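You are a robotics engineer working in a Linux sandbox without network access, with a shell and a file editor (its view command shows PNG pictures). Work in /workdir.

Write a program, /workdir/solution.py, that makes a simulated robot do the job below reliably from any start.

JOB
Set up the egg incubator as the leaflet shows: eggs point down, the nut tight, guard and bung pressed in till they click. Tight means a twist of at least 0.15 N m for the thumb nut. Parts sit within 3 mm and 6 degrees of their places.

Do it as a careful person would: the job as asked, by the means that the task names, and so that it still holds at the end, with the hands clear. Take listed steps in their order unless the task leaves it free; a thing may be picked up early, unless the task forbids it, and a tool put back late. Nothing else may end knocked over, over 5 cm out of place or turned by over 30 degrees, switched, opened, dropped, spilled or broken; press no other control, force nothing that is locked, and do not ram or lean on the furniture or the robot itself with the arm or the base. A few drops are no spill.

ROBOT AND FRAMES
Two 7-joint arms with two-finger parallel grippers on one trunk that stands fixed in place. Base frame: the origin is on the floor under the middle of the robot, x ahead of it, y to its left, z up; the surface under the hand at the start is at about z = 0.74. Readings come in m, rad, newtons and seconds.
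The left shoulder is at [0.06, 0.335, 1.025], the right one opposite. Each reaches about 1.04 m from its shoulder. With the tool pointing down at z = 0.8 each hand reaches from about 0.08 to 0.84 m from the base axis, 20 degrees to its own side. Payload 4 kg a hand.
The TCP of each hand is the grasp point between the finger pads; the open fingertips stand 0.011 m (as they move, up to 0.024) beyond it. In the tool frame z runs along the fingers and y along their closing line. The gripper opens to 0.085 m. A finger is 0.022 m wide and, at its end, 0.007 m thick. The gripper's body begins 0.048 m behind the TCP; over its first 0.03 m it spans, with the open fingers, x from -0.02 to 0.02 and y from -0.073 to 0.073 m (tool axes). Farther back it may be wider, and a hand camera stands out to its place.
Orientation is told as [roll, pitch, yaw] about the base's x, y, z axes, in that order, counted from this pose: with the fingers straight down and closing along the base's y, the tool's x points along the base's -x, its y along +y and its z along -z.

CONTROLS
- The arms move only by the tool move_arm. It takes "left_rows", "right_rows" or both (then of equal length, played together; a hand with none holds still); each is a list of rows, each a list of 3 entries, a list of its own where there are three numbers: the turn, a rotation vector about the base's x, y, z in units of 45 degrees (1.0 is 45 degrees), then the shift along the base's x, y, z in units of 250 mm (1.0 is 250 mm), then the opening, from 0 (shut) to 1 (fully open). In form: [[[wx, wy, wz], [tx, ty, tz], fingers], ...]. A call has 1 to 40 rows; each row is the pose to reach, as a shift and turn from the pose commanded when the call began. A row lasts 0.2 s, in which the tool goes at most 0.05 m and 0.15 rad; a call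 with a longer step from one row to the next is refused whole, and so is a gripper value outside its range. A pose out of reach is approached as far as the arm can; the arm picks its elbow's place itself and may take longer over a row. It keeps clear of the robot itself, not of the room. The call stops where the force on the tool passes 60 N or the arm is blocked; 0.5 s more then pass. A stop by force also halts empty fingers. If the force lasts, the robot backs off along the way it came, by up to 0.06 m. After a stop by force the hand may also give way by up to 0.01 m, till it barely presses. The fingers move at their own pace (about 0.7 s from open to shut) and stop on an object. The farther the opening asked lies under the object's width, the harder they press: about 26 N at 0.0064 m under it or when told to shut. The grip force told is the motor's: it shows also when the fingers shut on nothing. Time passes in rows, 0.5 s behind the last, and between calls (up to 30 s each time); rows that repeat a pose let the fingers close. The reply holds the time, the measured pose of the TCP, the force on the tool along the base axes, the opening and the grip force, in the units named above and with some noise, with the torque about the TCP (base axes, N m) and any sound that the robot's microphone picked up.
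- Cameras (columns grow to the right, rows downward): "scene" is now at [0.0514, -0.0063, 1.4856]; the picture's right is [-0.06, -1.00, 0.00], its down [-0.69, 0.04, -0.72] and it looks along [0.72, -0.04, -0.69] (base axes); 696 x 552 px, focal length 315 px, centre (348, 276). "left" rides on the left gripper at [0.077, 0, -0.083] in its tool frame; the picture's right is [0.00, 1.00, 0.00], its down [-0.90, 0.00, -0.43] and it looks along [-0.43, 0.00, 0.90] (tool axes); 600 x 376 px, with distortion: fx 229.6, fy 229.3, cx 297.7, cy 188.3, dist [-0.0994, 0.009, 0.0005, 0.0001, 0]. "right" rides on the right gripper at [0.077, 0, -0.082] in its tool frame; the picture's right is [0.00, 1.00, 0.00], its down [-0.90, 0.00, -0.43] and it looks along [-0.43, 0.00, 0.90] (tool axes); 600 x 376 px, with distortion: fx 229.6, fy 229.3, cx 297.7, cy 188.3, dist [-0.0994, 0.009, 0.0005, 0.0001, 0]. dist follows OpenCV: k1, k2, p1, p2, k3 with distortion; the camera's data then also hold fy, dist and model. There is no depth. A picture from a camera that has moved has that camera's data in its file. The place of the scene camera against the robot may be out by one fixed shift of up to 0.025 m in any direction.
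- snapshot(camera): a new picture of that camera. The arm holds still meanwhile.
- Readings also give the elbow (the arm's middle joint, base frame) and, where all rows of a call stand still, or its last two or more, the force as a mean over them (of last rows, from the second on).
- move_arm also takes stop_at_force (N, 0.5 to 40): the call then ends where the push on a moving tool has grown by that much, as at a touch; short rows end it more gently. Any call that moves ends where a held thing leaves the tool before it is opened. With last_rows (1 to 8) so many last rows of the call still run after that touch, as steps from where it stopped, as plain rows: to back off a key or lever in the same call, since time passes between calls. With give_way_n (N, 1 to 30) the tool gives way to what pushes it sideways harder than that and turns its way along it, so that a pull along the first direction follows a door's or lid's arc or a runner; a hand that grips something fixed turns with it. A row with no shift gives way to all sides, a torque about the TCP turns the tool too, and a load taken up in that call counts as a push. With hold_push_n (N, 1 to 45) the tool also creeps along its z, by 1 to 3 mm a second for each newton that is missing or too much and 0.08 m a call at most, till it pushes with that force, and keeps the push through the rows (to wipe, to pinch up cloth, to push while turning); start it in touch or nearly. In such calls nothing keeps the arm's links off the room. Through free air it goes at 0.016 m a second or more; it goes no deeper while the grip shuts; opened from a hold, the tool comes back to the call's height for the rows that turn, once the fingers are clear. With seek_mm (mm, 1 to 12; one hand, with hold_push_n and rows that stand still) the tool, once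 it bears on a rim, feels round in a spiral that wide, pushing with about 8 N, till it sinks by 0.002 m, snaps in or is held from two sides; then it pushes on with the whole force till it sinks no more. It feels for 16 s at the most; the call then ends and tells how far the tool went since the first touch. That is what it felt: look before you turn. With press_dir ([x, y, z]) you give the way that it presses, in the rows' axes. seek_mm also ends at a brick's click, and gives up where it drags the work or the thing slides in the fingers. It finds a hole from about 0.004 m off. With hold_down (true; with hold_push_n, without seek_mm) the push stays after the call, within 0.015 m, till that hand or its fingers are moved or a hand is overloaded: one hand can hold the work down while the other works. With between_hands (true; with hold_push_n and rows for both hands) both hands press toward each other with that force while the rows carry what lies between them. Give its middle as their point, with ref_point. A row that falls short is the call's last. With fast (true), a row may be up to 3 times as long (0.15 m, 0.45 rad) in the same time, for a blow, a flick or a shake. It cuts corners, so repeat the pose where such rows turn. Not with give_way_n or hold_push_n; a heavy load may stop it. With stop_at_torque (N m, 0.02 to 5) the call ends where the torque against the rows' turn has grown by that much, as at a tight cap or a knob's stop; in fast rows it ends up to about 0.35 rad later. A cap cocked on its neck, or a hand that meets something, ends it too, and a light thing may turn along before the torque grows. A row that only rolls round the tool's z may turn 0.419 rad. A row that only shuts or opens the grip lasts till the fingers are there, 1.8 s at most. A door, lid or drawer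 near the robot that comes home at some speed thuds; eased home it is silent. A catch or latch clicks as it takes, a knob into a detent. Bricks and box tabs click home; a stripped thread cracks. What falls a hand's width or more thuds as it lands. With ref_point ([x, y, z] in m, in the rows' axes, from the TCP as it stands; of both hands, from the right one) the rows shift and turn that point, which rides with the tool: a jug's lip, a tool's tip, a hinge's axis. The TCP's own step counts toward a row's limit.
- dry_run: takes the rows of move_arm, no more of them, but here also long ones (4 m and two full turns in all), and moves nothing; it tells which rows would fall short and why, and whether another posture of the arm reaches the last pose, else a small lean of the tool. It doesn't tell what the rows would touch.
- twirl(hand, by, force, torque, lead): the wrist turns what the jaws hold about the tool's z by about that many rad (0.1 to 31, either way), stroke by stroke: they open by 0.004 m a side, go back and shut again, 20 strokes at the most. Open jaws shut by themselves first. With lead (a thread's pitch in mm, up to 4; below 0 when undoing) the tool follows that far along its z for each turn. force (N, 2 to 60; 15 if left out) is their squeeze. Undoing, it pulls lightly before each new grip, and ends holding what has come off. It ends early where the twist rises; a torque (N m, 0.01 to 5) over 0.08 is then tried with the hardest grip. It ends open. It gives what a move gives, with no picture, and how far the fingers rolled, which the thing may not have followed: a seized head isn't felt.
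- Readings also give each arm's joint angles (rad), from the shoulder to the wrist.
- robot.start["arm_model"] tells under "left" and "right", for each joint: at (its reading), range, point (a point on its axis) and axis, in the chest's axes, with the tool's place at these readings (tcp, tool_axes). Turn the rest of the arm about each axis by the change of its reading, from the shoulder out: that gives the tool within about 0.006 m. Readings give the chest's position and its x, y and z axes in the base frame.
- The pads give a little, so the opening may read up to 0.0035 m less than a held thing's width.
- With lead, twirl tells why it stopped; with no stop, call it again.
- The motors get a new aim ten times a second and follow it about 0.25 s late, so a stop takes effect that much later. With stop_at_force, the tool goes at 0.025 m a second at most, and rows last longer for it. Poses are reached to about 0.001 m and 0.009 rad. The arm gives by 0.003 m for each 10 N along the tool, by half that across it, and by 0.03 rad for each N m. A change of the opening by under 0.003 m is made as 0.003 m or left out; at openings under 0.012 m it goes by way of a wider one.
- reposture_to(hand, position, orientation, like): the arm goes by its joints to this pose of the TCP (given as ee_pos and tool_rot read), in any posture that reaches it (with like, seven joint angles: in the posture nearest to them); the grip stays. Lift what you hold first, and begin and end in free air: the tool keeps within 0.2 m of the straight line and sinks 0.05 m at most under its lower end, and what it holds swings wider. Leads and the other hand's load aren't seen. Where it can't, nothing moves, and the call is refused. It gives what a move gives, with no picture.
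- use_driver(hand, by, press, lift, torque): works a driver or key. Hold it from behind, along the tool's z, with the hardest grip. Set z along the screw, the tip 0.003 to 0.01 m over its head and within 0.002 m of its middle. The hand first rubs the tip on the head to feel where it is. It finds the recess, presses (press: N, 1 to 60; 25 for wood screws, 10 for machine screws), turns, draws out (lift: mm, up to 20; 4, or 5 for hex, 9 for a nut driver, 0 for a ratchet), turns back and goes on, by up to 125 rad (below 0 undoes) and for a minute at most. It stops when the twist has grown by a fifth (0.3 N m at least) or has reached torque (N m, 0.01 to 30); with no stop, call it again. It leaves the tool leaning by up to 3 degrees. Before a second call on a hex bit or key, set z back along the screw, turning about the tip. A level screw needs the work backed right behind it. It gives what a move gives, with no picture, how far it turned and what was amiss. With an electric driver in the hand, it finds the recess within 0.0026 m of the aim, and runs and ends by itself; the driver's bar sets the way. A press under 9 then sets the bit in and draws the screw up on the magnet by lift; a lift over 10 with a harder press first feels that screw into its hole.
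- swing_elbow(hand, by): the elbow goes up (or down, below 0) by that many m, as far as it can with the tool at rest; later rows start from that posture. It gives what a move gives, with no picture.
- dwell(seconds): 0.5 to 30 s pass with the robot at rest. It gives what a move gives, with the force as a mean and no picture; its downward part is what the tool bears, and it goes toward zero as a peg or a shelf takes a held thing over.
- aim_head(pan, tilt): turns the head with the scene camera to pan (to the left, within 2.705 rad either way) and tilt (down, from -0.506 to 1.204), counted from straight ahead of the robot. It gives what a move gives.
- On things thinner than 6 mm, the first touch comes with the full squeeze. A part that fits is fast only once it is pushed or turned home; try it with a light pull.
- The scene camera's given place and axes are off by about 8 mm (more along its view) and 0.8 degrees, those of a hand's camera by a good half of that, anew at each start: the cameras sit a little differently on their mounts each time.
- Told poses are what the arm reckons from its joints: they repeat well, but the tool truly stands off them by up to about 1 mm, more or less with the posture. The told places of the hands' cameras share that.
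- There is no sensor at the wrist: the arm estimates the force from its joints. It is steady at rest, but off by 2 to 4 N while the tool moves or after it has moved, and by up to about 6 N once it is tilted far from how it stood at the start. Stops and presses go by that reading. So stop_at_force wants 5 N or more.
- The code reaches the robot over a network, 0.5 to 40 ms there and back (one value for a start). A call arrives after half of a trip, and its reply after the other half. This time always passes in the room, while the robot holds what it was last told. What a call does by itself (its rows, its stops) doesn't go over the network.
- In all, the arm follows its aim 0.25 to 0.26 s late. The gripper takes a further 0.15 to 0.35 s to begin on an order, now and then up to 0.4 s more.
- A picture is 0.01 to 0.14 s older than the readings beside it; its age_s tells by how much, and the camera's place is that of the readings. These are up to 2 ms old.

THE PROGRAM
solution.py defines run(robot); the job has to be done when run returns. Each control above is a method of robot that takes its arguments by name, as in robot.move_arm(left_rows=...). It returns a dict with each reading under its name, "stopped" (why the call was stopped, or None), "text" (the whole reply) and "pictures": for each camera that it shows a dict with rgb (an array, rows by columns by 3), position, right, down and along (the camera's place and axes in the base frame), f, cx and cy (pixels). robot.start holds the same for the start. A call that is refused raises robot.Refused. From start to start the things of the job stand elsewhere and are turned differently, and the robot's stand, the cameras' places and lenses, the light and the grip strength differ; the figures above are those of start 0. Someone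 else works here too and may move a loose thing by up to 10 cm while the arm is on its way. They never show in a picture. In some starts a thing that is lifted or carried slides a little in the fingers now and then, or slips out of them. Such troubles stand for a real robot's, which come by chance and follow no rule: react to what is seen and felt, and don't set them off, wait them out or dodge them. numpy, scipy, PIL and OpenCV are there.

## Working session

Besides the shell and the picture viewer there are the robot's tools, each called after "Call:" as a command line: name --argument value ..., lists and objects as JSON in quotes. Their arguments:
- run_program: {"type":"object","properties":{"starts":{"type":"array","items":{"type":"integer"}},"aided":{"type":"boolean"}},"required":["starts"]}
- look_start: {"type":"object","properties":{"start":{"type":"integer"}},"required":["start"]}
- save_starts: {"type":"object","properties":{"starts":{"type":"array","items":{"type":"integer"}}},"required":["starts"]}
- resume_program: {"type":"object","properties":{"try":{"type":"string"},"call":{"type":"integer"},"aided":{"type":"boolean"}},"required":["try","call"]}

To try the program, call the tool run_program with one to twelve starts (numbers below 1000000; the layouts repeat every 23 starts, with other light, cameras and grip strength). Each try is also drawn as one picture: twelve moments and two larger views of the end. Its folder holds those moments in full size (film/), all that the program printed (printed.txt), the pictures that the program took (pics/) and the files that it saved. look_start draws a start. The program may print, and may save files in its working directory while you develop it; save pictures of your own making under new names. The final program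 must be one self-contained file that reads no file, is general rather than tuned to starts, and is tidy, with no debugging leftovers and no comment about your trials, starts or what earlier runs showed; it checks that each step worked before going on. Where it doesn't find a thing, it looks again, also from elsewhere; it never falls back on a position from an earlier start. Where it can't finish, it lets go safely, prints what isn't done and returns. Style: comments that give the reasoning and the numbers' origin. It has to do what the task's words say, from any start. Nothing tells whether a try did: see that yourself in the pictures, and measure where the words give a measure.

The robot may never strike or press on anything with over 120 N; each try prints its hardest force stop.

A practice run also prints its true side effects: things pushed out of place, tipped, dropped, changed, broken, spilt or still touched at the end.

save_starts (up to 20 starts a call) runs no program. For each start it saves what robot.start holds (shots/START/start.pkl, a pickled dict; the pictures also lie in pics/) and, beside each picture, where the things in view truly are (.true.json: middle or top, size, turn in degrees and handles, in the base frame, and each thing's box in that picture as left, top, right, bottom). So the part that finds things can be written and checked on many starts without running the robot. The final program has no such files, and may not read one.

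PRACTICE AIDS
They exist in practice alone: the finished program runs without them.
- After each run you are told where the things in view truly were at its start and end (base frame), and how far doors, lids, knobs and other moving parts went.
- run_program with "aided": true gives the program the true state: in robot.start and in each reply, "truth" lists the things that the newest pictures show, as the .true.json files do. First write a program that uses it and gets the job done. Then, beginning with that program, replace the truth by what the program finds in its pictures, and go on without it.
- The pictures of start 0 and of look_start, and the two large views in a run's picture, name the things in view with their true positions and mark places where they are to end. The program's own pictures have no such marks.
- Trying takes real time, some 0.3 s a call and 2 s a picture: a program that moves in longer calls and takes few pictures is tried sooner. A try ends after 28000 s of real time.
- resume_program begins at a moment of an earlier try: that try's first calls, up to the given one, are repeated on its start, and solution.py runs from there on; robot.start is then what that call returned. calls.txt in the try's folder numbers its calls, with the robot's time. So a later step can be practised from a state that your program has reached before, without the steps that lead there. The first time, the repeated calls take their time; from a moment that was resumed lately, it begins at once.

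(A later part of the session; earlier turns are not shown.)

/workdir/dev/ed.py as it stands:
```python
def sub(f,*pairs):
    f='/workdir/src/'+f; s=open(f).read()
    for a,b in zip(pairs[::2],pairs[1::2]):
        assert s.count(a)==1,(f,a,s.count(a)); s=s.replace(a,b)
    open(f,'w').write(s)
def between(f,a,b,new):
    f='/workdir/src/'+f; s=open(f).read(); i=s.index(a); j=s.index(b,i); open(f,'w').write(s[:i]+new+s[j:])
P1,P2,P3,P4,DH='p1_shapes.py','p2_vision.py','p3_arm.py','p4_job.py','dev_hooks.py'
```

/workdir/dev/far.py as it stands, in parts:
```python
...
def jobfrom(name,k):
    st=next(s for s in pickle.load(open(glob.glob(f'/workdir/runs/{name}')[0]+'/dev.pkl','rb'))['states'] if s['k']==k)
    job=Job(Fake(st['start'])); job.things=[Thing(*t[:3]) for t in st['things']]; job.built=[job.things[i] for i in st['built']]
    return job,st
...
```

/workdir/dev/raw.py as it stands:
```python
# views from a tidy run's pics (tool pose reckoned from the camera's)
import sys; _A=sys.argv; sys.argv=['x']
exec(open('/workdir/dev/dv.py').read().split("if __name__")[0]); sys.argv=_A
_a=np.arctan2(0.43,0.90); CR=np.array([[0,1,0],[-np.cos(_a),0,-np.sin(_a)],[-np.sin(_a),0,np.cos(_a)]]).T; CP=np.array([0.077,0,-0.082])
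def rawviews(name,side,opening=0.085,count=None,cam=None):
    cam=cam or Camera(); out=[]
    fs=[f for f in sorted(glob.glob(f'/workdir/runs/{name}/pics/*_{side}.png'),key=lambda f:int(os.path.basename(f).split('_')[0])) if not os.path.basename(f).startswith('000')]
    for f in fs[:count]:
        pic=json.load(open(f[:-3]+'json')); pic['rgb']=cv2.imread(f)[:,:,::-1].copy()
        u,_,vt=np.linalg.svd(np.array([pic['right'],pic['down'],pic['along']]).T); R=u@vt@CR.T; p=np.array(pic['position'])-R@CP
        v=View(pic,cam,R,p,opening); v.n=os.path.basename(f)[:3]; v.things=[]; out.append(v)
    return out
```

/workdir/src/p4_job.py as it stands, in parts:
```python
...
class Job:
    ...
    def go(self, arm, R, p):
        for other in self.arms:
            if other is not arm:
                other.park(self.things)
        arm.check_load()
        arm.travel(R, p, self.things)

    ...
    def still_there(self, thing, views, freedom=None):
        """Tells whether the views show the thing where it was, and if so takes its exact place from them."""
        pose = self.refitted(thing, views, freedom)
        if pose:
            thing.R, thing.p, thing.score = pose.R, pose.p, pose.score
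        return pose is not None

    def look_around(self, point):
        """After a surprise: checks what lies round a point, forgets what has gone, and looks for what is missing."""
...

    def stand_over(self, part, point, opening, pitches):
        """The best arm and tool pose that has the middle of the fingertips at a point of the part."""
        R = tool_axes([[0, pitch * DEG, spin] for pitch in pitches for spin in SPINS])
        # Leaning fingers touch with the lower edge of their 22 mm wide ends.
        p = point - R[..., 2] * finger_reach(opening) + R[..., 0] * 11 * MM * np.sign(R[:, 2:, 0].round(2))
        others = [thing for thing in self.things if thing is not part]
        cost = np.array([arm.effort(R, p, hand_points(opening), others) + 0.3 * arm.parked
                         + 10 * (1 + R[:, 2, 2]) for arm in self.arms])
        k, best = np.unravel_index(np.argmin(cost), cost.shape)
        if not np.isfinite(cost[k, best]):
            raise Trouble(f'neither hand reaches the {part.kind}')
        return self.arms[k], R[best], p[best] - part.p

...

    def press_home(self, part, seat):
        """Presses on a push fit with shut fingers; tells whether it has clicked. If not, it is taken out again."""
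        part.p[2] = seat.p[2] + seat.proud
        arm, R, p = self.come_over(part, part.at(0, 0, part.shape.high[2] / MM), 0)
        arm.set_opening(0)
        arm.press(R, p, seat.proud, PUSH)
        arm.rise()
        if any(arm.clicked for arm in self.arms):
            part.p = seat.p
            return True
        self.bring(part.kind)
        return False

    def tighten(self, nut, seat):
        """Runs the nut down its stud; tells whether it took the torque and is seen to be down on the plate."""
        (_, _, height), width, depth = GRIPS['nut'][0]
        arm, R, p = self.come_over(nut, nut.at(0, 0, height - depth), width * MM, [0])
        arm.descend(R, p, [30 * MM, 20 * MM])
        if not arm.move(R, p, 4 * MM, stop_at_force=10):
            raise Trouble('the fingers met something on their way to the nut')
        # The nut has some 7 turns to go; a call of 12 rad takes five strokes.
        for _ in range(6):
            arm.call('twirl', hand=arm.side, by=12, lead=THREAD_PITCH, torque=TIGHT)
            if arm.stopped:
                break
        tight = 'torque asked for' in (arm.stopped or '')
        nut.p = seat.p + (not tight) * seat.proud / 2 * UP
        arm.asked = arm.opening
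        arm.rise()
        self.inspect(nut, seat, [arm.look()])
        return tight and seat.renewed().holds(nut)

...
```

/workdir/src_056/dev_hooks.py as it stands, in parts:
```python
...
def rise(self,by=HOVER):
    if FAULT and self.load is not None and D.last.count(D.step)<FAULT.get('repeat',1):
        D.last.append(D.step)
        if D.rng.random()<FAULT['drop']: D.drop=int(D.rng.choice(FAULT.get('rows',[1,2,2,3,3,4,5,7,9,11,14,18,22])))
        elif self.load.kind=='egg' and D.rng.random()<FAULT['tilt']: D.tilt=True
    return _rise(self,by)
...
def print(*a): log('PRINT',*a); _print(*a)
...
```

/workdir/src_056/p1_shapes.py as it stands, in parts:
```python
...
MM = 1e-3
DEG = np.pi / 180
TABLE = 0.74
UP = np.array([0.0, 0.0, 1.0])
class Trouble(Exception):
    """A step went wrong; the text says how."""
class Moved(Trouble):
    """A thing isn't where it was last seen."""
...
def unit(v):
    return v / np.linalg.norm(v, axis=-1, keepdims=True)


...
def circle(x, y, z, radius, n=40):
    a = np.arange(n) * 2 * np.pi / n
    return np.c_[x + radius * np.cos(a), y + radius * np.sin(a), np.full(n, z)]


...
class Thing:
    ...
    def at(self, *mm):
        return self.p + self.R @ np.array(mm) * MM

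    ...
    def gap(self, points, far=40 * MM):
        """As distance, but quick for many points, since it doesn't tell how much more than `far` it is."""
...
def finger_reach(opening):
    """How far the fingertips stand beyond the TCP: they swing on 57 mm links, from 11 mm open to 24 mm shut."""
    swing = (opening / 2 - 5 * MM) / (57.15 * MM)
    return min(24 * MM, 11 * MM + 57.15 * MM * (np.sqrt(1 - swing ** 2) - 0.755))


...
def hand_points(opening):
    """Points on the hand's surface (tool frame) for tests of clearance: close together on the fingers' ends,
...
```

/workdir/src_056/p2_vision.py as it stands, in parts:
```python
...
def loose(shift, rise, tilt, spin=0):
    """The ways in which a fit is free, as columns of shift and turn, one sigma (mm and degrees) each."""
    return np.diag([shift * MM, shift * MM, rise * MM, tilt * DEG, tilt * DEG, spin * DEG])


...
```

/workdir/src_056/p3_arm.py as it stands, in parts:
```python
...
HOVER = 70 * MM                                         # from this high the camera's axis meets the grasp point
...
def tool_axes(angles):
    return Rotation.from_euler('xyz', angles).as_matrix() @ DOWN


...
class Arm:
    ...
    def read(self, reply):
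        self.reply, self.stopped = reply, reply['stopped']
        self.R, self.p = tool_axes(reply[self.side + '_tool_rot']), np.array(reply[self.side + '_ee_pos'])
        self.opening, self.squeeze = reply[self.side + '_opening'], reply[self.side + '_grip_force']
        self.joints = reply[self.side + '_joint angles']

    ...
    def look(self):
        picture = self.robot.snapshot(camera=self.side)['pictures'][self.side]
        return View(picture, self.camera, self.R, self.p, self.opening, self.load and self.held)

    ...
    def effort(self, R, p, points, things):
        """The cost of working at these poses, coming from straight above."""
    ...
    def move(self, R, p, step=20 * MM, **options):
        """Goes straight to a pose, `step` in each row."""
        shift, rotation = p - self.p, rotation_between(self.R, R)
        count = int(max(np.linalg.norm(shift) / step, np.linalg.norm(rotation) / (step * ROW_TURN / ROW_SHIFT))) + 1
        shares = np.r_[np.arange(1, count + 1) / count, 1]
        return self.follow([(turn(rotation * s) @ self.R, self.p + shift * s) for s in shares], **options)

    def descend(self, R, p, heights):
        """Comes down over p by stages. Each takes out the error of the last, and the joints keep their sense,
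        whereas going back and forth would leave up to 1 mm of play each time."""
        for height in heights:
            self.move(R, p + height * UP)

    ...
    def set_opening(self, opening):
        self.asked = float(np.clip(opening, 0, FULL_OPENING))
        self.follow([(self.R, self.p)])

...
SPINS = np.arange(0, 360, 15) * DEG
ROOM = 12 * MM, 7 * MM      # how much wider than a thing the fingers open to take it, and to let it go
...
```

```bash
cd /workdir && cat dev/res2.py; cat dev/mc.py; cat dev/ed.py; cat build.sh; cat dev/resume.py
```

```text
import sys,pickle,zlib,base64,subprocess
subprocess.run(['/workdir/build.sh','dev'])
st=pickle.load(open(sys.argv[1],'rb'))
s=open('/workdir/solution.py').read().replace('RESUME = None','RESUME = '+repr(base64.b64encode(zlib.compress(pickle.dumps(st))).decode())).replace('ONLY = None','ONLY = '+sys.argv[2])
open('/workdir/solution.py','w').write(s)
import sys; _B=sys.argv
exec(open('/workdir/dev/far.py').read().split("if __name__")[0])
import multiprocessing as mp, collections
runs=[os.path.basename(os.path.dirname(f)) for g in('057*','049*','035*','033*') for f in sorted(glob.glob(f'/workdir/runs/{g}/dev.pkl'))]
STEP={'pot':1,'nut':4,'egg':6,'bung':12,'thermometer':13}
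def one(seed):
    rng=np.random.default_rng(seed); kind=rng.choice(['egg']*5+['pot','nut','bung','thermometer']); name=rng.choice(runs)
    try: job,st=jobfrom(name,STEP[kind])
    except StopIteration: return None
    area=np.unpackbits(st['area'])[:REACH.size].reshape(REACH.shape)>0
    parts=job.unbuilt(kind); part=parts[rng.integers(len(parts))]; job.things.remove(part); job.task=kind
    seat=job.free_seats(kind)[0]; xy=(part.p+(seat.p-part.p)*rng.choice([0,rng.uniform(0,.8)]))[:2]
    a=rng.uniform(0,7); d=np.array([np.cos(a),np.sin(a)]); far=rng.exponential(.15)
    rest=[r for r in RESTS[kind] if 60<r[0]<110]; rest=rest[rng.integers(len(rest))]; yaw=a+rng.choice([-1,1])*np.pi/2+rng.normal()*.5
    def gap(t): return min((o.distance(t.points).min()+6*MM*(o.kind=='leaflet'),o.kind) for o in job.things)
    t=resting(kind,xy,yaw,rest); hit='free'
    if gap(t)[0]<0: return None
    for s in np.arange(0,far,.002):
        n=resting(kind,xy+d*s,yaw,rest); g=gap(n)
        if g[0]<0: hit=g[1]; break
        t=n
    i=np.unravel_index(np.argmin(np.linalg.norm(AREA[...,:2]-t.middle[:2],axis=-1)),area.shape)
    if not area[i]: return kind,hit,'outside',t.middle,name,seed
    job.things.append(t)
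    plan=plan_move(job.arms,[t],job.free_seats(kind),job.things,[])
    if plan: return kind,hit,'plan',t.middle,name,seed
    top=t.points[t.points[:,2]>t.points[:,2].max()-.5*MM].mean(0)
    for lim in(24,32,40,48):
        try: job.stand_over(t,top,0,np.arange(-lim,lim+1,8)); return kind,hit,f'draw{lim}',t.middle,name,seed
        except Trouble: pass
    return kind,hit,'NONE',t.middle,name,seed
with mp.Pool(os.cpu_count()) as P: R=[r for r in P.map(one,range(int(_B[1])),1) if r]
print(len(R),sorted(collections.Counter(r[2] for r in R).items()))
print(sorted(collections.Counter((r[2],r[1]) for r in R if r[2]!='plan').items()))
for r in R:
    if r[2] in('NONE','draw32','draw40','draw48'): print(r[0],r[1],r[2],f1(r[3],d=0),r[4],r[5])
print('outside',[f1(r[3][:2],d=0) for r in R if r[2]=='outside'])
def sub(f,*pairs):
    f='/workdir/src/'+f; s=open(f).read()
    for a,b in zip(pairs[::2],pairs[1::2]):
        assert s.count(a)==1,(f,a,s.count(a)); s=s.replace(a,b)
    open(f,'w').write(s)
def between(f,a,b,new):
    f='/workdir/src/'+f; s=open(f).read(); i=s.index(a); j=s.index(b,i); open(f,'w').write(s[:i]+new+s[j:])
P1,P2,P3,P4,DH='p1_shapes.py','p2_vision.py','p3_arm.py','p4_job.py','dev_hooks.py'
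#!/bin/bash
# build.sh [dev]  -> solution.py
cd /workdir
cat src/p1_shapes.py src/p2_vision.py src/p3_arm.py src/p4_job.py > solution.py
if [ "$1" = dev ]; then cat src/dev_hooks.py >> solution.py; fi
python3 -m py_compile solution.py && wc -l solution.py
import sys,pickle,zlib,base64,subprocess
subprocess.run(['/workdir/build.sh','dev'])
st=next(s for s in pickle.load(open(f'/workdir/runs/{sys.argv[1]}/dev.pkl','rb'))['states'] if s['k']==int(sys.argv[2]))
s=open('/workdir/solution.py').read().replace('RESUME = None','RESUME = '+repr(base64.b64encode(zlib.compress(pickle.dumps(st))).decode()))
if len(sys.argv)>3: s=s.replace('ONLY = None','ONLY = '+sys.argv[3])
open('/workdir/solution.py','w').write(s); print('call',st['n'])
```

```bash
cd /workdir && cp -r src src_065 && python3 - <<'E'
exec(open('dev/ed.py').read())
between(P4,"    def stand_over(","    def press_home(",'''    def stand_over(self, part, points, opening, pitches):
        """The best arm and tool pose that has the middle of the fingertips at the first reachable one of the points."""
        R = tool_axes([[0, pitch * DEG, spin] for pitch in pitches for spin in SPINS])
        others = [thing for thing in self.things if thing is not part]
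        for point in points:
            # Leaning fingers touch with the lower edge of their 22 mm wide ends.
            p = point - R[..., 2] * finger_reach(opening) + R[..., 0] * 11 * MM * np.sign(R[:, 2:, 0].round(2))
            cost = np.array([arm.effort(R, p, hand_points(opening), others) + 0.3 * arm.parked
                             + 10 * (1 + R[:, 2, 2]) for arm in self.arms])
            k, best = np.unravel_index(np.argmin(cost), cost.shape)
            if np.isfinite(cost[k, best]):
                return self.arms[k], R[best], p[best] - part.p
        raise Trouble(f'neither hand reaches the {part.kind}')

    def come_over(self, part, points, opening, pitches=range(-48, 49, 8)):
        """Brings a hand to hover over one of some points of a part; returns it with the pose to go down to."""
        arm, R, offset = self.stand_over(part, points, opening, pitches)
        self.busy, self.spot = arm, part.middle
        arm.asked = opening + ROOM[0]
        self.go(arm, R, part.p + offset + HOVER * UP)
        if not self.still_there(part, [arm.look()], loose(3, 0, 0)):
            raise Moved(f'the {part.kind} is not where it was')
        return arm, R, part.p + offset

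    def draw_out(self, part):
        """Where no finger fits beside a part, the fingertips bear lightly on its top and draw it into the open."""
        points, ways = part.points, circle(0, 0, 0, 1, 24)
        ahead = points + ways[:, None, None] * np.array([5, 15, 30])[:, None, None] * MM
        room = np.min([thing.gap(ahead).min(2) for thing in self.things if thing is not part], 0).sum(1)
        way = ways[np.argmax(room + 8 * MM * ways @ unit(np.array([0.5, 0, TABLE]) - part.p))]
        top = points[points[:, 2] > points[:, 2].max() - 0.5 * MM].mean(0)
        # A part that rolls goes half as far as the fingers, which thus gain 15 mm on it and would push it back as
        # they run off its top. So if there is room, they start a third of its radius behind.
        arm, R, p = self.come_over(part, [top - way * (top[2] - TABLE) / 6, top], 0)
        arm.set_opening(0)
        arm.descend(R, p, [10 * MM, 4 * MM])
        arm.move(R, p - 6 * MM * UP, 1 * MM, stop_at_force=5)
        arm.move(R, arm.p + 30 * MM * way, 2 * MM, hold_push_n=6)
        arm.rise()
        self.things.remove(part)
        self.look_around(part.middle)

''')
sub(P4,"self.come_over(part, part.at(0, 0, part.shape.high[2] / MM), 0)","self.come_over(part, [part.at(0, 0, part.shape.high[2] / MM)], 0)",
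 "self.come_over(nut, nut.at(0, 0, height - depth), width * MM, [0])","self.come_over(nut, [nut.at(0, 0, height - depth)], width * MM, [0])")
E
grep -n "stand_over\|come_over" src/*.py dev/*.py dev/*.sh | grep -v "^src/p4"; awk 'length>120' src/p*.py; python3 dev/res2.py dev/st4517.pkl 11
```

```text
dev/dtest.py:16:    arm, R, p = self.come_over(part, top-BACK*MM*way, 0)
dev/mc.py:29:        try: job.stand_over(t,top,0,np.arange(-lim,lim+1,8)); return kind,hit,f'draw{lim}',t.middle,name,seed
dev/ptest.py:16:_co=Job.come_over
dev/ptest.py:17:def come_over(self,part,point,opening,*a):
dev/ptest.py:20:Job.come_over=come_over
dev/tp.py:39:        if kind=='nut': a,R,p=job.stand_over(pl.thing,pl.thing.at(0,0,9),.026,[0]); s+=f'[{a.side[0]}]'
dev/tp.py:40:        if kind in('guard','bung'): a,R,p=job.stand_over(pl.thing,pl.thing.at(0,0,pl.thing.shape.high[2]/MM),0,(0,8,-8,16,-16,24,-24)); s+=f'[{tool_angles(R)[1]/DEG:.0f}]'
2070 solution.py
```

Call:
resume_program --try "063_start4517" --call 347 --aided true

```text
start 4517: the program ran to its end; ended at 964 s after 67 calls; force stops 0; side effects: none; picture: runs/066_start4517/film.png
truly, at the start (base frame, m): incubator base middle [0.675, -0.109, 0.772], turned -169.0 degrees; water pot middle [0.456, 0.01, 0.758], turned 73.0 degrees; egg plate middle [0.508, -0.365, 0.757], turned 14.0 degrees; hatching egg middle [0.668, -0.309, 0.768], turned -168.0 degrees; hatching egg middle [0.792, -0.375, 0.78], turned -90.0 degrees; hatching egg middle [0.767, -0.509, 0.768], turned 100.0 degrees; hatching egg middle [0.81, -0.228, 0.759], turned 3.0 degrees; hatching egg middle [0.665, -0.593, 0.768], turned -74.0 degrees; hatching egg middle [0.761, -0.587, 0.768], turned 109.0 degrees; incubator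 cover middle [0.705, 0.257, 0.784], turned 173.0 degrees; thermometer middle [0.609, -0.519, 0.755], turned -117.0 degrees; pot guard middle [0.377, -0.02, 0.752], turned 112.0 degrees; thumb nut middle [0.593, 0.031, 0.751], turned -131.0 degrees; filler bung middle [0.533, 0.086, 0.75], turned 93.0 degrees; egg stand middle [0.76, -0.375, 0.755], turned -90.0 degrees; thermometer block middle [0.69, -0.525, 0.755], turned -90.0 degrees
truly, at the end (base frame, m): incubator base middle [0.675, -0.109, 0.772], turned -169.0 degrees; water pot middle [0.774, -0.09, 0.78], turned -21.0 degrees; egg plate middle [0.646, -0.115, 0.799], turned -169.0 degrees; hatching egg middle [0.639, -0.084, 0.798], turned -80.0 degrees; hatching egg middle [0.591, -0.159, 0.798], turned -3.0 degrees; hatching egg middle [0.579, -0.096, 0.798], turned 143.0 degrees; hatching egg middle [0.7, -0.071, 0.798], turned 19.0 degrees; hatching egg middle [0.652, -0.146, 0.798], turned -48.0 degrees; hatching egg middle [0.713, -0.134, 0.798], turned 150.0 degrees; incubator cover middle [0.705, 0.257, 0.784], turned 173.0 degrees; thermometer middle [0.609, -0.519, 0.755], turned -117.0 degrees; pot guard middle [0.774, -0.09, 0.804], turned 4.0 degrees; thumb nut middle [0.615, -0.121, 0.799], turned -102.0 degrees; filler bung middle [0.533, 0.086, 0.75], turned 93.0 degrees; thermometer block middle [0.69, -0.525, 0.755], turned -90.0 degrees
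Setback: the egg is not where it was.
```

```bash
cd /workdir && cut -c1-220 runs/066_start4517/log.txt | head -90
```

```text
 347    0.0 STEP 10 egg 6 cpu 0 real 0
 347    0.0 PLAN none
 348  816.2    . move_ r 7  (894.8,-189.9,877.7) (0.2,32.2,-179.8) F (-3.1,-0.9,-1.6) op 12.0 0.0 q    
 349  816.2 look right
 349  816.2 refit [349] egg:0.67(908.7,-214.9,767.4) t102.0 err(0.6,-0.1,-0.3) T102 moved (-0.3,0.9,0.0)
 350  817.4    . move_ r 1  (894.9,-190.1,878.0) (0.2,32.2,-179.8) F (-2.7,-1.3,-1.4) op 0.0 25.6 q    
 351  818.8    . move_ r 4  (894.5,-189.6,819.0) (-0.4,32.1,179.9) F (-2.4,-1.9,-0.9) op 0.0 25.5 q    
 352  819.7    . move_ r 2  (894.7,-190.4,811.6) (0.2,32.0,179.7) F (-2.6,-1.3,-0.2) op 0.0 25.3 q    
 353  822.4    . move_ r 11 {'stop_at_force': 5} (895.3,-189.1,801.6) (0.2,32.0,-179.8) F (-1.3,0.1,-0.2) op 0.0 25.6 q    
 354  826.2    . move_ r 16 {'hold_push_n': 6} (878.7,-196.2,799.5) (-0.2,32.8,-180.0) F (1.0,0.9,9.4) op 0.0 21.6 q (0.1,1.2,-0.2,0.9,0.4,0.6,-0.5)   
 355  827.9    . move_ r 6  (874.3,-196.8,858.6) (-0.1,31.8,-180.0) F (-1.9,-1.3,-1.4) op 0.0 25.6 q    
 356  833.9    . move_ r 26  (713.9,-221.8,940.5) (-0.1,0.3,-60.2) F (-0.3,-1.5,-1.5) op 85.1 0.1 q (-0.0,1.1,-0.7,0.6,0.6,1.6,1.7)   
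 357  833.9 look right
 358  837.9    . move_ r 16  (713.3,-221.9,939.6) (-0.1,-0.1,-170.4) F (-2.2,-0.5,-2.7) op 85.1 0.1 q (0.0,1.0,-0.4,0.6,0.4,1.6,-0.1)   
 359  837.9 look right
 359  837.9 refit [359, 357] stand:0.71(759.9,-374.4,740.0) t0.0 err(-0.1,0.6,0.0) T0 dy-179.9 moved (0.5,1.1,0.0)
 359  837.9 refit [357, 359] base:0.84(674.7,-109.4,740.0) t0.0 err(-0.3,-0.4,0.0) T0 dy-0.0 moved (-0.5,-0.1,0.0)
 360  840.6    . move_ r 4  (738.3,-231.0,860.3) (0.1,-0.2,-151.5) F (-1.3,-2.7,-0.7) op 85.1 0.1 q    
 361  840.6 look right
 362  844.9    . move_ r 18  (737.9,-231.3,860.8) (0.0,0.0,88.6) F (-1.0,-0.6,-2.3) op 85.1 0.0 q (0.1,1.1,-0.2,0.6,0.2,1.4,-1.8)   
 363  844.9 look right
 363  844.9 CLOSER egg:0.92(868.6,-234.7,754.8) t79.0 err(0.5,0.6,0.1) T79 -> egg:0.94(868.4,-235.1,754.8) t79.0 err(0.5,0.5,0.1) T79
 363  844.9    thing base:0.84(674.7,-109.4,740.0) t0.0 err(-0.3,-0.4,0.0) T0 dy-0.0
 363  844.9    thing leaflet:0.00(891.0,-40.0,740.0) t24.0 err(-96.0,-9.0,-133.0) T0
 363  844.9    thing cover:0.00(705.5,256.2,740.0) t0.0 err(0.5,-0.8,0.0) T0 dy-0.2
 363  844.9    thing stand:0.71(759.9,-374.4,740.0) t0.0 err(-0.1,0.6,0.0) T0 dy-179.9
 363  844.9    thing bung:0.79(532.8,85.5,740.0) t0.0 err(-0.2,-0.5,0.0) T0
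 363  844.9    thing block:0.72(689.6,-525.5,740.0) t0.0
 363  844.9    thing thermometer:0.71(629.3,-529.1,754.5) t90.0 err(-0.9,0.2,-0.5) T90
 363  844.9    thing pot:0.00(774.3,-89.7,761.4) t0.0 err(0.3,0.3,-0.6) T0
 363  844.9    thing guard:0.00(774.3,-89.7,791.4) t0.0 err(0.3,0.3,-0.1) T0
 363  844.9    thing plate:0.00(646.1,-114.8,782.5) t0.0 err(0.1,0.2,0.5) T0 dy0.2
 363  844.9    thing nut:0.00(615.8,-120.9,787.4) t0.0 err(0.8,0.1,-0.6) T0
 363  844.9    thing egg:0.00(639.9,-83.4,771.0) t0.0 err(0.9,0.6,0.7) T3
 363  844.9    thing egg:0.00(652.3,-146.1,771.0) t0.0 err(0.3,-0.1,0.7) T2
 363  844.9    thing egg:0.00(713.1,-134.1,771.0) t0.0 err(0.1,-0.1,0.7) T1
 363  844.9    thing egg:0.00(579.0,-95.4,771.0) t0.0 err(0.0,0.6,0.7) T1
 363  844.9    thing egg:0.00(591.4,-158.2,771.0) t0.0 err(0.4,0.8,0.7) T2
 363  844.9    thing egg:0.94(868.4,-235.1,754.8) t79.0 err(0.5,0.5,0.1) T79
 363  844.9 DRAWN egg:0.67(908.7,-214.9,767.4) t102.0 err(44.6,23.9,1.7) T79
 363  844.9 PLAN egg (868.4,-235.1,754.8) right cost 19.8 w 43 room 12 Thing (560.0,-389.4,754.8) t79 1.3s
 364  851.7    . move_ r 15  (839.2,-211.9,846.2) (-15.4,18.1,128.7) F (-1.7,-1.9,-2.3) op 54.3 0.1 q (0.1,1.1,-0.2,0.8,0.4,0.9,-1.2)   
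 365  851.7 look right
 365  851.7 refit [365] egg:0.89(868.7,-235.5,754.8) t79.0 err(0.9,0.2,0.1) T79 moved (0.4,-0.3,0.0)
 366  852.7    . move_ r 2  (838.3,-213.0,832.2) (-15.3,18.0,129.3) F (-3.3,-0.6,-1.9) op 54.3 0.1 q    
 367  853.6    . move_ r 2  (838.8,-212.2,822.7) (-15.8,17.8,128.6) F (-3.2,-1.2,-0.1) op 54.3 0.0 q    
 368  856.4    . move_ r 11 {'stop_at_force': 10} (839.1,-212.3,775.8) (-15.4,18.1,129.2) F (-1.7,-1.4,-1.6) op 54.3 0.1 q    
 369  856.4 look right
 369  856.4 refit [369] egg:0.84(868.0,-235.7,754.5) t78.4 err(0.4,0.1,0.0) T79 moved (-0.5,-0.1,0.0)
 369  856.4 refit [365, 369] egg:0.85(868.3,-235.6,755.0) t79.0 err(0.6,0.0,0.3) T79 moved (-0.3,-0.1,0.2)
 370  857.9    . move_ r 1  (839.1,-212.2,776.0) (-15.4,18.1,129.2) F (-1.7,-1.2,-1.4) op 42.0 17.1 q    
 371  859.6    . move_ r 6  (839.3,-212.5,846.0) (-15.4,18.0,129.2) F (-2.1,-0.5,-1.9) op 42.0 17.0 q    
 372  864.3    . move_ r 20  (559.5,-351.8,845.7) (0.0,19.3,90.5) F (-1.3,-1.3,-2.1) op 42.0 17.4 q (0.2,0.7,0.1,1.6,0.4,0.9,-1.9)   
 373  864.3 look right
 373  864.3 load egg:0.00(559.6,-389.2,824.5) t79.3 err(0.6,-1.0,-0.3) T79 px 0.39 slip (-0.2,0.1,-0.6) (0.3,-0.0,0.1) illus (-0.1,0.1,0.1) (-0.4,-0.4,-0.1) 
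 374  868.4    . move_ r 17 {'stop_at_force': 7} (560.0,-352.7,782.5) (-0.1,18.8,90.4) F (0.6,-2.1,-0.4) op 42.0 17.0 q    
 375  870.7    . move_ r 9 {'stop_at_force': 5} (560.0,-352.0,776.1) (0.1,19.3,90.4) F (-1.4,-0.5,1.0) op 42.0 17.1 q    
 376  872.3    . move_ r 1  (560.1,-352.2,775.0) (0.1,19.3,90.4) F (-1.2,-1.0,0.1) op 50.4 0.0 q    
 377  874.1    . move_ r 6  (560.0,-351.9,844.5) (0.3,19.1,90.3) F (-1.2,-1.7,-2.1) op 50.1 0.0 q    
 377  874.1 PLAN egg (560.0,-389.4,754.8) left cost 13.6 w 43 room 12 Seat (700.7,-71.3,771.0) t0 1.2s
 378  878.1    . move_ r 11  (397.6,-620.7,980.5) (-0.2,-0.1,140.1) F (-1.3,-0.9,-1.8) op 50.1 0.0 q (-1.1,0.4,-0.5,1.6,0.2,1.2,-0.2)   
 379  884.6    . move_ l 28  (559.9,-343.8,845.8) (0.1,41.7,90.1) F (-0.6,-0.8,-1.5) op 54.3 0.2 q (0.5,1.3,-0.8,0.7,0.2,0.7,0.8)   
 380  884.6 look left
 380  884.6 refit [380] LOST egg:0.00(560.0,-389.4,754.8) t79.0 err(12.0,-0.3,0.1) T79 rate 0.04 moved 
 380  884.6 PRINT Setback: the egg is not where it was.
 381  886.2    . move_ l 5  (559.5,-344.9,899.6) (0.1,41.6,90.0) F (-1.6,-1.6,-1.0) op 54.3 0.0 q    
 382  892.2    . move_ l 25  (400.6,621.5,980.5) (0.1,-0.1,-140.0) F (0.9,0.1,-0.6) op 54.3 0.1 q (-0.5,0.4,0.3,1.6,-0.1,1.2,0.1)   
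 383  897.1    . move_ r 21  (560.0,-359.5,940.3) (0.1,0.3,-73.0) F (-3.1,-2.4,0.5) op 85.1 0.0 q (-0.6,0.8,-1.1,1.4,0.7,1.3,1.4)   
 384  897.1 look right
 385  901.1    . move_ r 16  (560.0,-359.4,939.5) (0.0,-0.1,176.9) F (-1.6,-1.1,-0.7) op 85.1 0.0 q (-0.4,0.6,-0.6,1.5,0.4,1.2,-0.3)   
 386  901.1 look right
 386  901.1 refit [384, 386] block:0.88(689.7,-524.2,740.0) t0.0 err(-0.3,0.8,0.0) T0 moved (0.1,1.3,0.0)
 386  901.1 refit [386, 384] thermometer:0.75(629.1,-528.6,754.5) t90.0 err(-0.9,0.8,-0.5) T90 moved (-0.0,0.6,0.0)
 386  901.1 refit [384, 386] base:0.44(674.7,-109.4,740.0) t0.0 err(-0.3,-0.4,0.0) T0 dy-0.0 moved (0.0,0.0,0.0)
 387  907.0    . move_ r 21  (547.9,-360.7,860.7) (0.3,0.0,-38.0) F (-1.0,-0.1,0.7) op 85.1 0.0 q (-0.7,1.0,-1.2,1.6,0.9,1.2,1.8)   
 388  907.0 look right
 389  911.3    . move_ r 18  (547.9,-360.2,860.8) (-0.1,-0.1,-158.2) F (-0.9,-1.5,-2.0) op 85.1 0.1 q (-0.5,0.7,-0.7,1.6,0.5,1.0,0.0)   
 390  911.3 look right
 390  911.3 CLOSER egg:0.92(552.0,-389.5,754.8) t79.0 err(0.2,-0.6,0.1) T79 -> egg:0.93(551.8,-389.5,754.8) t79.0 err(0.1,-0.6,0.1) T79
 390  911.3    thing base:0.44(674.7,-109.4,740.0) t0.0 err(-0.3,-0.4,0.0) T0 dy-0.0
 390  911.3    thing leaflet:0.00(891.0,-40.0,740.0) t24.0 err(-96.0,-9.0,-133.0) T0
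 390  911.3    thing cover:0.00(705.5,256.2,740.0) t0.0 err(0.5,-0.8,0.0) T0 dy-0.2
 390  911.3    thing stand:0.74(759.9,-374.4,740.0) t0.0 err(-0.1,0.6,0.0) T0 dy-179.9
 390  911.3    thing bung:0.68(532.8,85.5,740.0) t0.0 err(-0.2,-0.5,0.0) T0
 390  911.3    thing block:0.88(689.7,-524.2,740.0) t0.0 err(-0.3,0.8,0.0) T0
 390  911.3    thing thermometer:0.75(629.1,-528.6,754.5) t90.0 err(-0.9,0.8,-0.5) T90
 390  911.3    thing pot:0.00(774.3,-89.7,761.4) t0.0 err(0.3,0.3,-0.6) T0
 390  911.3    thing guard:0.00(774.3,-89.7,791.4) t0.0 err(0.3,0.3,-0.1) T0
 390  911.3    thing plate:0.00(646.1,-114.8,782.5) t0.0 err(0.1,0.2,0.5) T0 dy0.2
 390  911.3    thing nut:0.00(615.8,-120.9,787.4) t0.0 err(0.8,0.1,-0.6) T0
```

```bash
cd /workdir && ./build.sh && cat dev/far.py | head -30; cat > dev/pp.py <<'E'
import sys
exec(open('/workdir/dev/far.py').read().split("if __name__")[0])
import multiprocessing as mp
runs=[os.path.basename(os.path.dirname(f)) for g in('057*','049*','035*','033*','04*','05*') for f in sorted(glob.glob(f'/workdir/runs/{g}/dev.pkl'))]
seen={}
for r in runs: seen.setdefault(int(r.split('start')[1])%23,[]).append(r)
def one(lay):
    out=[]
    for name in seen[lay]:
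        try:
            for kind,k in(('guard',3),('bung',13)):
                job,st=jobfrom(name,k); part=next(t for t in job.things if t.kind==kind); top=part.at(0,0,part.shape.high[2]/MM+4)
                res=[]
                for lim in(24,48):
                    a,R,p=job.stand_over(part,[top],0,range(-lim,lim+1,8)); res.append(f'{a.side[0]}{np.degrees(np.arccos(-R[2,2])):.0f}')
                out.append(kind+' '+'/'.join(res))
            return lay,name,out
        except StopIteration: out=[]
    return lay,None,out
with mp.Pool(os.cpu_count()) as P:
    for r in P.map(one,sorted(seen),1): print(*r)
E
python3 dev/pp.py 2>&1 | tail -30
```

```text
1927 solution.py
import sys; sys.argv=['x']
exec(open('/workdir/dev/raw.py').read())
class Fake:
    def __init__(s,start): s.start=start; s.Refused=Exception
def jobfrom(name,k):
    st=next(s for s in pickle.load(open(glob.glob(f'/workdir/runs/{name}')[0]+'/dev.pkl','rb'))['states'] if s['k']==k)
    job=Job(Fake(st['start'])); job.things=[Thing(*t[:3]) for t in st['things']]; job.built=[job.things[i] for i in st['built']]
    return job,st
if __name__=='__main__':
    job,st=jobfrom('049_start515',10)
    vs=rawviews('063_start4517','right')
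    learn_table_colour(vs[:5]); base=job.built[0].copy(); print(fit(base,vs[:8],reaches=(14,10,6,4,2.5,1.5),calibrate=True),base.p,vs[0].camera.mount if hasattr(vs[0],'camera') else '')
    leaf=find_leaflet(vs[:8]); print('leaflet',[(l.p,l.yaw/DEG) for l in leaf],[(l.p,l.yaw/DEG) for l in job.things if l.kind=='leaflet'])
    last=vs[-12:]
    e=search('egg',last,[],around(np.array([.892,-.193,.74]),.04),1)[0]; e2=fit_leaning(e,best_views(last,e.middle),[])
    for x in(e,e2): print(x.score,x.middle,x.tilt/DEG,np.arctan2(x.R[1,2],x.R[0,2])/DEG, 'gap to leaflet',leaf[0].distance(x.points).min())
    pickle.dump((dump(e),dump(e2),dump(leaf[0])),open('/tmp/far.pkl','wb'))
    mont([overlay(v,[e2],3,None)[250:900,900:1700] for v in last[-2:-1]],1)
/workdir/dev/pp.py:15: RuntimeWarning: invalid value encountered in arccos
  a,R,p=job.stand_over(part,[top],0,range(-lim,lim+1,8)); res.append(f'{a.side[0]}{np.degrees(np.arccos(-R[2,2])):.0f}')
/workdir/dev/pp.py:15: RuntimeWarning: invalid value encountered in arccos
  a,R,p=job.stand_over(part,[top],0,range(-lim,lim+1,8)); res.append(f'{a.side[0]}{np.degrees(np.arccos(-R[2,2])):.0f}')
0 035_start138 ['guard lnan/lnan', 'bung lnan/lnan']
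1 035_start139 ['guard lnan/lnan', 'bung lnan/lnan']
2 035_start140 ['guard rnan/rnan', 'bung rnan/rnan']
3 057_start601 ['guard rnan/rnan', 'bung rnan/rnan']
5 057_start649 ['guard lnan/lnan', 'bung lnan/lnan']
6 049_start2306 ['guard lnan/lnan', 'bung lnan/lnan']
8 057_start560 ['guard rnan/rnan', 'bung rnan/rnan']
9 049_start515 ['guard r16/r16', 'bung r24/r24']
10 049_start539 ['guard rnan/rnan', 'bung rnan/rnan']
11 049_start609 ['guard rnan/rnan', 'bung rnan/rnan']
13 057_start680 ['guard rnan/rnan', 'bung rnan/rnan']
15 033_start130 ['guard rnan/rnan', 'bung r8/r8']
16 033_start131 ['guard rnan/rnan', 'bung rnan/rnan']
17 057_start615 ['guard r8/r8', 'bung r8/r8']
18 033_start133 ['guard rnan/rnan', 'bung rnan/rnan']
19 033_start134 ['guard r8/r8', 'bung r8/r8']
20 035_start135 ['guard rnan/rnan', 'bung rnan/rnan']
21 035_start136 ['guard lnan/lnan', 'bung lnan/lnan']
22 057_start666 ['guard rnan/rnan', 'bung rnan/rnan']
```

```bash
cd /workdir && ./build.sh && cp solution.py solution_067.py && rm -rf src_067 && cp -r src src_067 && awk 'length>120' solution.py; grep -n -i "truth\|debug\|pickle\|open(\|import " solution.py
```

```text
1927 solution.py
6:import contextlib
7:import functools
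8:import itertools
10:import cv2
11:import numpy as np
12:from scipy.ndimage import gaussian_filter1d
13:from scipy.spatial.transform import Rotation
```

Call:
run_program --starts '[5001,5002,5003,5004,5005,5006]'

```text
start 5001: the program ran to its end; ended at 751 s after 339 calls; force stops 0; side effects: none; picture: runs/067_start5001/film.png
truly, at the start (base frame, m): incubator base middle [0.509, -0.101, 0.772], turned 168.0 degrees; water pot middle [0.474, 0.064, 0.758], turned -134.0 degrees; egg plate middle [0.473, -0.562, 0.757], turned -99.0 degrees; hatching egg middle [0.549, -0.269, 0.768], turned -65.0 degrees; hatching egg middle [0.661, -0.299, 0.768], turned 29.0 degrees; hatching egg middle [0.45, -0.379, 0.768], turned -153.0 degrees; hatching egg middle [0.772, -0.328, 0.768], turned -151.0 degrees; hatching egg middle [0.746, -0.191, 0.768], turned -87.0 degrees; hatching egg middle [0.548, -0.356, 0.768], turned -14.0 degrees; incubator cover middle [0.591, 0.29, 0.784], turned 51.0 degrees; thermometer middle [0.874, -0.557, 0.755], turned -149.0 degrees; pot guard middle [0.59, 0.064, 0.752], turned -113.0 degrees; thumb nut middle [0.703, 0.017, 0.751], turned -132.0 degrees; filler bung middle [0.681, 0.105, 0.75], turned -170.0 degrees; egg stand middle [0.733, -0.442, 0.755], turned -90.0 degrees; thermometer block middle [0.64, -0.575, 0.755], turned -90.0 degrees
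truly, at the end (base frame, m): incubator base middle [0.509, -0.101, 0.772], turned 168.0 degrees; water pot middle [0.607, -0.123, 0.78], turned 139.0 degrees; egg plate middle [0.48, -0.095, 0.799], turned 168.0 degrees; hatching egg middle [0.547, -0.076, 0.798], turned 14.0 degrees; hatching egg middle [0.487, -0.063, 0.798], turned -162.0 degrees; hatching egg middle [0.426, -0.05, 0.798], turned 91.0 degrees; hatching egg middle [0.534, -0.139, 0.798], turned -87.0 degrees; hatching egg middle [0.413, -0.113, 0.798], turned 171.0 degrees; hatching egg middle [0.473, -0.126, 0.798], turned -177.0 degrees; incubator cover middle [0.51, -0.101, 0.826], turned 168.0 degrees; thermometer middle [0.417, -0.08, 0.839], turned -147.0 degrees; pot guard middle [0.607, -0.123, 0.804], turned -64.0 degrees; thumb nut middle [0.449, -0.088, 0.799], turned -72.0 degrees; filler bung middle [0.607, -0.123, 0.854], turned 89.0 degrees; thermometer block middle [0.64, -0.575, 0.755], turned -90.0 degrees; cage block middle [0.52, 0.875, 0.755], turned -90.0 degrees
The incubator is set up.

start 5002: the program ran to its end; ended at 810 s after 372 calls; force stops 0; side effects: none; picture: runs/067_start5002/film.png
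truly, at the start (base frame, m): incubator base middle [0.51, -0.037, 0.772], turned 5.0 degrees; water pot middle [0.714, 0.081, 0.758], turned 5.0 degrees; egg plate middle [0.437, -0.272, 0.757], turned 54.0 degrees; hatching egg middle [0.71, -0.415, 0.768], turned -159.0 degrees; hatching egg middle [0.791, -0.295, 0.768], turned 56.0 degrees; hatching egg middle [0.808, -0.374, 0.768], turned -172.0 degrees; hatching egg middle [0.629, -0.201, 0.768], turned 33.0 degrees; hatching egg middle [0.704, -0.04, 0.768], turned -92.0 degrees; hatching egg middle [0.615, -0.322, 0.768], turned -104.0 degrees; incubator cover middle [0.474, 0.409, 0.784], turned -113.0 degrees; thermometer middle [0.765, -0.104, 0.755], turned -50.0 degrees; pot guard middle [0.669, 0.164, 0.752], turned -104.0 degrees; thumb nut middle [0.518, 0.109, 0.751], turned -51.0 degrees; filler bung middle [0.775, 0.164, 0.75], turned -176.0 degrees; egg stand middle [0.71, -0.275, 0.755], turned -90.0 degrees; thermometer block middle [0.64, -0.425, 0.755], turned -90.0 degrees
truly, at the end (base frame, m): incubator base middle [0.51, -0.037, 0.772], turned 5.0 degrees; water pot middle [0.41, -0.046, 0.78], turned -140.0 degrees; egg plate middle [0.54, -0.034, 0.799], turned 5.0 degrees; hatching egg middle [0.605, -0.06, 0.798], turned 131.0 degrees; hatching egg middle [0.599, 0.004, 0.798], turned 107.0 degrees; hatching egg middle [0.475, -0.008, 0.798], turned 168.0 degrees; hatching egg middle [0.481, -0.071, 0.798], turned 38.0 degrees; hatching egg middle [0.537, -0.002, 0.798], turned -33.0 degrees; hatching egg middle [0.543, -0.066, 0.798], turned -25.0 degrees; incubator cover middle [0.51, -0.036, 0.826], turned 5.0 degrees; thermometer middle [0.604, -0.029, 0.839], turned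 -175.0 degrees; pot guard middle [0.41, -0.046, 0.804], turned -128.0 degrees; thumb nut middle [0.571, -0.032, 0.799], turned -139.0 degrees; filler bung middle [0.41, -0.045, 0.854], turned 97.0 degrees; thermometer block middle [0.64, -0.425, 0.755], turned -90.0 degrees
Setback: the egg is not where it was.
The incubator is set up.

start 5003: the program ran to its end; ended at 749 s after 345 calls; force stops 0; side effects: none; picture: runs/067_start5003/film.png
truly, at the start (base frame, m): incubator base middle [0.586, -0.143, 0.772], turned -90.0 degrees; water pot middle [0.449, -0.095, 0.758], turned -106.0 degrees; egg plate middle [0.454, -0.483, 0.757], turned 13.0 degrees; hatching egg middle [0.765, -0.069, 0.768], turned -136.0 degrees; hatching egg middle [0.711, -0.559, 0.768], turned 42.0 degrees; hatching egg middle [0.814, -0.474, 0.768], turned 1.0 degrees; hatching egg middle [0.462, -0.322, 0.768], turned -180.0 degrees; hatching egg middle [0.623, -0.428, 0.768], turned -118.0 degrees; hatching egg middle [0.816, -0.541, 0.768], turned -44.0 degrees; incubator cover middle [0.69, 0.218, 0.784], turned -172.0 degrees; thermometer middle [0.602, -0.555, 0.755], turned -33.0 degrees; pot guard middle [0.744, -0.191, 0.752], turned -37.0 degrees; thumb nut middle [0.746, -0.263, 0.751], turned 72.0 degrees; filler bung middle [0.48, 0.041, 0.75], turned 149.0 degrees; egg stand middle [0.71, -0.425, 0.755], turned -90.0 degrees
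truly, at the end (base frame, m): incubator base middle [0.586, -0.144, 0.772], turned -90.0 degrees; water pot middle [0.584, -0.044, 0.78], turned 180.0 degrees; egg plate middle [0.585, -0.174, 0.799], turned -90.0 degrees; hatching egg middle [0.553, -0.112, 0.798], turned -45.0 degrees; hatching egg middle [0.617, -0.236, 0.798], turned -62.0 degrees; hatching egg middle [0.554, -0.236, 0.798], turned 60.0 degrees; hatching egg middle [0.553, -0.174, 0.798], turned -90.0 degrees; hatching egg middle [0.617, -0.174, 0.798], turned -103.0 degrees; hatching egg middle [0.617, -0.112, 0.798], turned 75.0 degrees; incubator cover middle [0.585, -0.144, 0.826], turned -90.0 degrees; thermometer middle [0.586, -0.239, 0.839], turned -164.0 degrees; pot guard middle [0.584, -0.044, 0.804], turned 84.0 degrees; thumb nut middle [0.586, -0.205, 0.799], turned 171.0 degrees; filler bung middle [0.584, -0.044, 0.854], turned 150.0 degrees; thermometer block middle [0.64, -0.575, 0.755], turned -90.0 degrees; cage block middle [0.52, 0.875, 0.755], turned -90.0 degrees
The incubator is set up.

start 5004: the program ran to its end; ended at 786 s after 356 calls; force stops 0; side effects: none; picture: runs/067_start5004/film.png
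truly, at the start (base frame, m): incubator base middle [0.508, -0.16, 0.772], turned 98.0 degrees; water pot middle [0.502, 0.038, 0.758], turned -26.0 degrees; egg plate middle [0.527, -0.432, 0.757], turned -83.0 degrees; hatching egg middle [0.734, -0.574, 0.768], turned -14.0 degrees; hatching egg middle [0.569, -0.58, 0.768], turned 109.0 degrees; hatching egg middle [0.803, -0.535, 0.768], turned 151.0 degrees; hatching egg middle [0.68, -0.289, 0.768], turned -95.0 degrees; hatching egg middle [0.81, -0.46, 0.768], turned 7.0 degrees; hatching egg middle [0.688, -0.228, 0.768], turned 179.0 degrees; incubator cover middle [0.579, 0.271, 0.784], turned 4.0 degrees; thermometer middle [0.769, -0.184, 0.755], turned 101.0 degrees; pot guard middle [0.711, 0.094, 0.752], turned 53.0 degrees; thumb nut middle [0.657, -0.013, 0.751], turned -167.0 degrees; filler bung middle [0.586, 0.057, 0.75], turned -135.0 degrees; egg stand middle [0.71, -0.425, 0.755], turned -90.0 degrees; thermometer block middle [0.64, -0.575, 0.755], turned -90.0 degrees
truly, at the end (base frame, m): incubator base middle [0.507, -0.16, 0.772], turned 98.0 degrees; water pot middle [0.522, -0.26, 0.78], turned -1.0 degrees; egg plate middle [0.503, -0.131, 0.799], turned 98.0 degrees; hatching egg middle [0.525, -0.065, 0.798], turned 84.0 degrees; hatching egg middle [0.534, -0.127, 0.798], turned 116.0 degrees; hatching egg middle [0.48, -0.197, 0.798], turned -126.0 degrees; hatching egg middle [0.543, -0.188, 0.798], turned 94.0 degrees; hatching egg middle [0.462, -0.075, 0.798], turned -29.0 degrees; hatching egg middle [0.471, -0.136, 0.798], turned -68.0 degrees; incubator cover middle [0.507, -0.16, 0.826], turned 98.0 degrees; thermometer middle [0.494, -0.066, 0.839], turned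 -37.0 degrees; pot guard middle [0.522, -0.26, 0.804], turned -43.0 degrees; thumb nut middle [0.499, -0.1, 0.799], turned -102.0 degrees; filler bung middle [0.521, -0.259, 0.854], turned 173.0 degrees; thermometer block middle [0.64, -0.575, 0.755], turned -90.0 degrees; cage block middle [0.52, 0.875, 0.755], turned -90.0 degrees
The incubator is set up.

start 5005: the program ran to its end; ended at 891 s after 431 calls; force stops 0; side effects: none; picture: runs/067_start5005/film.png
truly, at the start (base frame, m): incubator base middle [0.581, -0.009, 0.772], turned -94.0 degrees; water pot middle [0.7, 0.196, 0.758], turned 162.0 degrees; egg plate middle [0.47, -0.348, 0.757], turned 130.0 degrees; hatching egg middle [0.825, -0.376, 0.768], turned -90.0 degrees; hatching egg middle [0.782, -0.017, 0.768], turned 26.0 degrees; hatching egg middle [0.726, -0.122, 0.768], turned 86.0 degrees; hatching egg middle [0.701, -0.437, 0.768], turned 176.0 degrees; hatching egg middle [0.437, -0.107, 0.768], turned 30.0 degrees; hatching egg middle [0.682, -0.351, 0.78], turned -84.0 degrees; incubator cover middle [0.563, 0.369, 0.784], turned 26.0 degrees; thermometer middle [0.327, -0.104, 0.755], turned -93.0 degrees; pot guard middle [0.434, 0.186, 0.752], turned 49.0 degrees; thumb nut middle [0.702, -0.028, 0.751], turned 110.0 degrees; filler bung middle [0.61, 0.186, 0.75], turned -41.0 degrees; thermometer block middle [0.64, -0.425, 0.755], turned -90.0 degrees; egg stand middle [0.707, -0.286, 0.755], turned -84.0 degrees
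truly, at the end (base frame, m): incubator base middle [0.581, -0.009, 0.772], turned -94.0 degrees; water pot middle [0.588, 0.091, 0.78], turned -6.0 degrees; egg plate middle [0.58, -0.04, 0.799], turned -93.0 degrees; hatching egg middle [0.608, -0.103, 0.798], turned 42.0 degrees; hatching egg middle [0.615, 0.021, 0.798], turned -66.0 degrees; hatching egg middle [0.551, 0.024, 0.798], turned -172.0 degrees; hatching egg middle [0.612, -0.041, 0.798], turned -125.0 degrees; hatching egg middle [0.548, -0.038, 0.798], turned 27.0 degrees; hatching egg middle [0.544, -0.1, 0.798], turned 78.0 degrees; incubator cover middle [0.581, -0.009, 0.826], turned -93.0 degrees; thermometer middle [0.576, -0.104, 0.839], turned -153.0 degrees; pot guard middle [0.588, 0.091, 0.804], turned 164.0 degrees; thumb nut middle [0.577, -0.07, 0.799], turned 106.0 degrees; filler bung middle [0.586, 0.091, 0.854], turned 150.0 degrees; thermometer block middle [0.64, -0.425, 0.755], turned -90.0 degrees
The incubator is set up.

start 5006: the program ran to its end; ended at 796 s after 354 calls; force stops 0; side effects: none; picture: runs/067_start5006/film.png
truly, at the start (base frame, m): incubator base middle [0.673, -0.061, 0.772], turned 99.0 degrees; water pot middle [0.662, 0.139, 0.758], turned 165.0 degrees; egg plate middle [0.417, -0.339, 0.757], turned 173.0 degrees; hatching egg middle [0.507, -0.134, 0.768], turned 164.0 degrees; hatching egg middle [0.832, -0.32, 0.768], turned 65.0 degrees; hatching egg middle [0.748, -0.394, 0.78], turned -86.0 degrees; hatching egg middle [0.428, -0.166, 0.768], turned 12.0 degrees; hatching egg middle [0.536, -0.464, 0.768], turned -169.0 degrees; hatching egg middle [0.734, -0.498, 0.768], turned -151.0 degrees; incubator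 cover middle [0.673, 0.366, 0.784], turned -132.0 degrees; thermometer middle [0.925, -0.371, 0.755], turned 34.0 degrees; pot guard middle [0.509, -0.021, 0.752], turned -36.0 degrees; thumb nut middle [0.422, 0.157, 0.751], turned -56.0 degrees; filler bung middle [0.504, 0.133, 0.75], turned 12.0 degrees
truly, at the end (base frame, m): incubator base middle [0.673, -0.061, 0.772], turned 99.0 degrees; water pot middle [0.689, -0.16, 0.78], turned -157.0 degrees; egg plate middle [0.668, -0.032, 0.799], turned 99.0 degrees; hatching egg middle [0.637, -0.037, 0.798], turned -141.0 degrees; hatching egg middle [0.69, 0.034, 0.798], turned 119.0 degrees; hatching egg middle [0.71, -0.088, 0.798], turned -108.0 degrees; hatching egg middle [0.627, 0.024, 0.798], turned 112.0 degrees; hatching egg middle [0.647, -0.098, 0.798], turned -129.0 degrees; hatching egg middle [0.7, -0.027, 0.798], turned 174.0 degrees; incubator cover middle [0.673, -0.062, 0.826], turned 99.0 degrees; thermometer middle [0.659, 0.033, 0.839], turned -81.0 degrees; pot guard middle [0.689, -0.16, 0.804], turned 94.0 degrees; thumb nut middle [0.664, -0.001, 0.799], turned 25.0 degrees; filler bung middle [0.688, -0.161, 0.854], turned -160.0 degrees; thermometer block middle [0.64, -0.475, 0.755], turned -90.0 degrees
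The incubator is set up.
```

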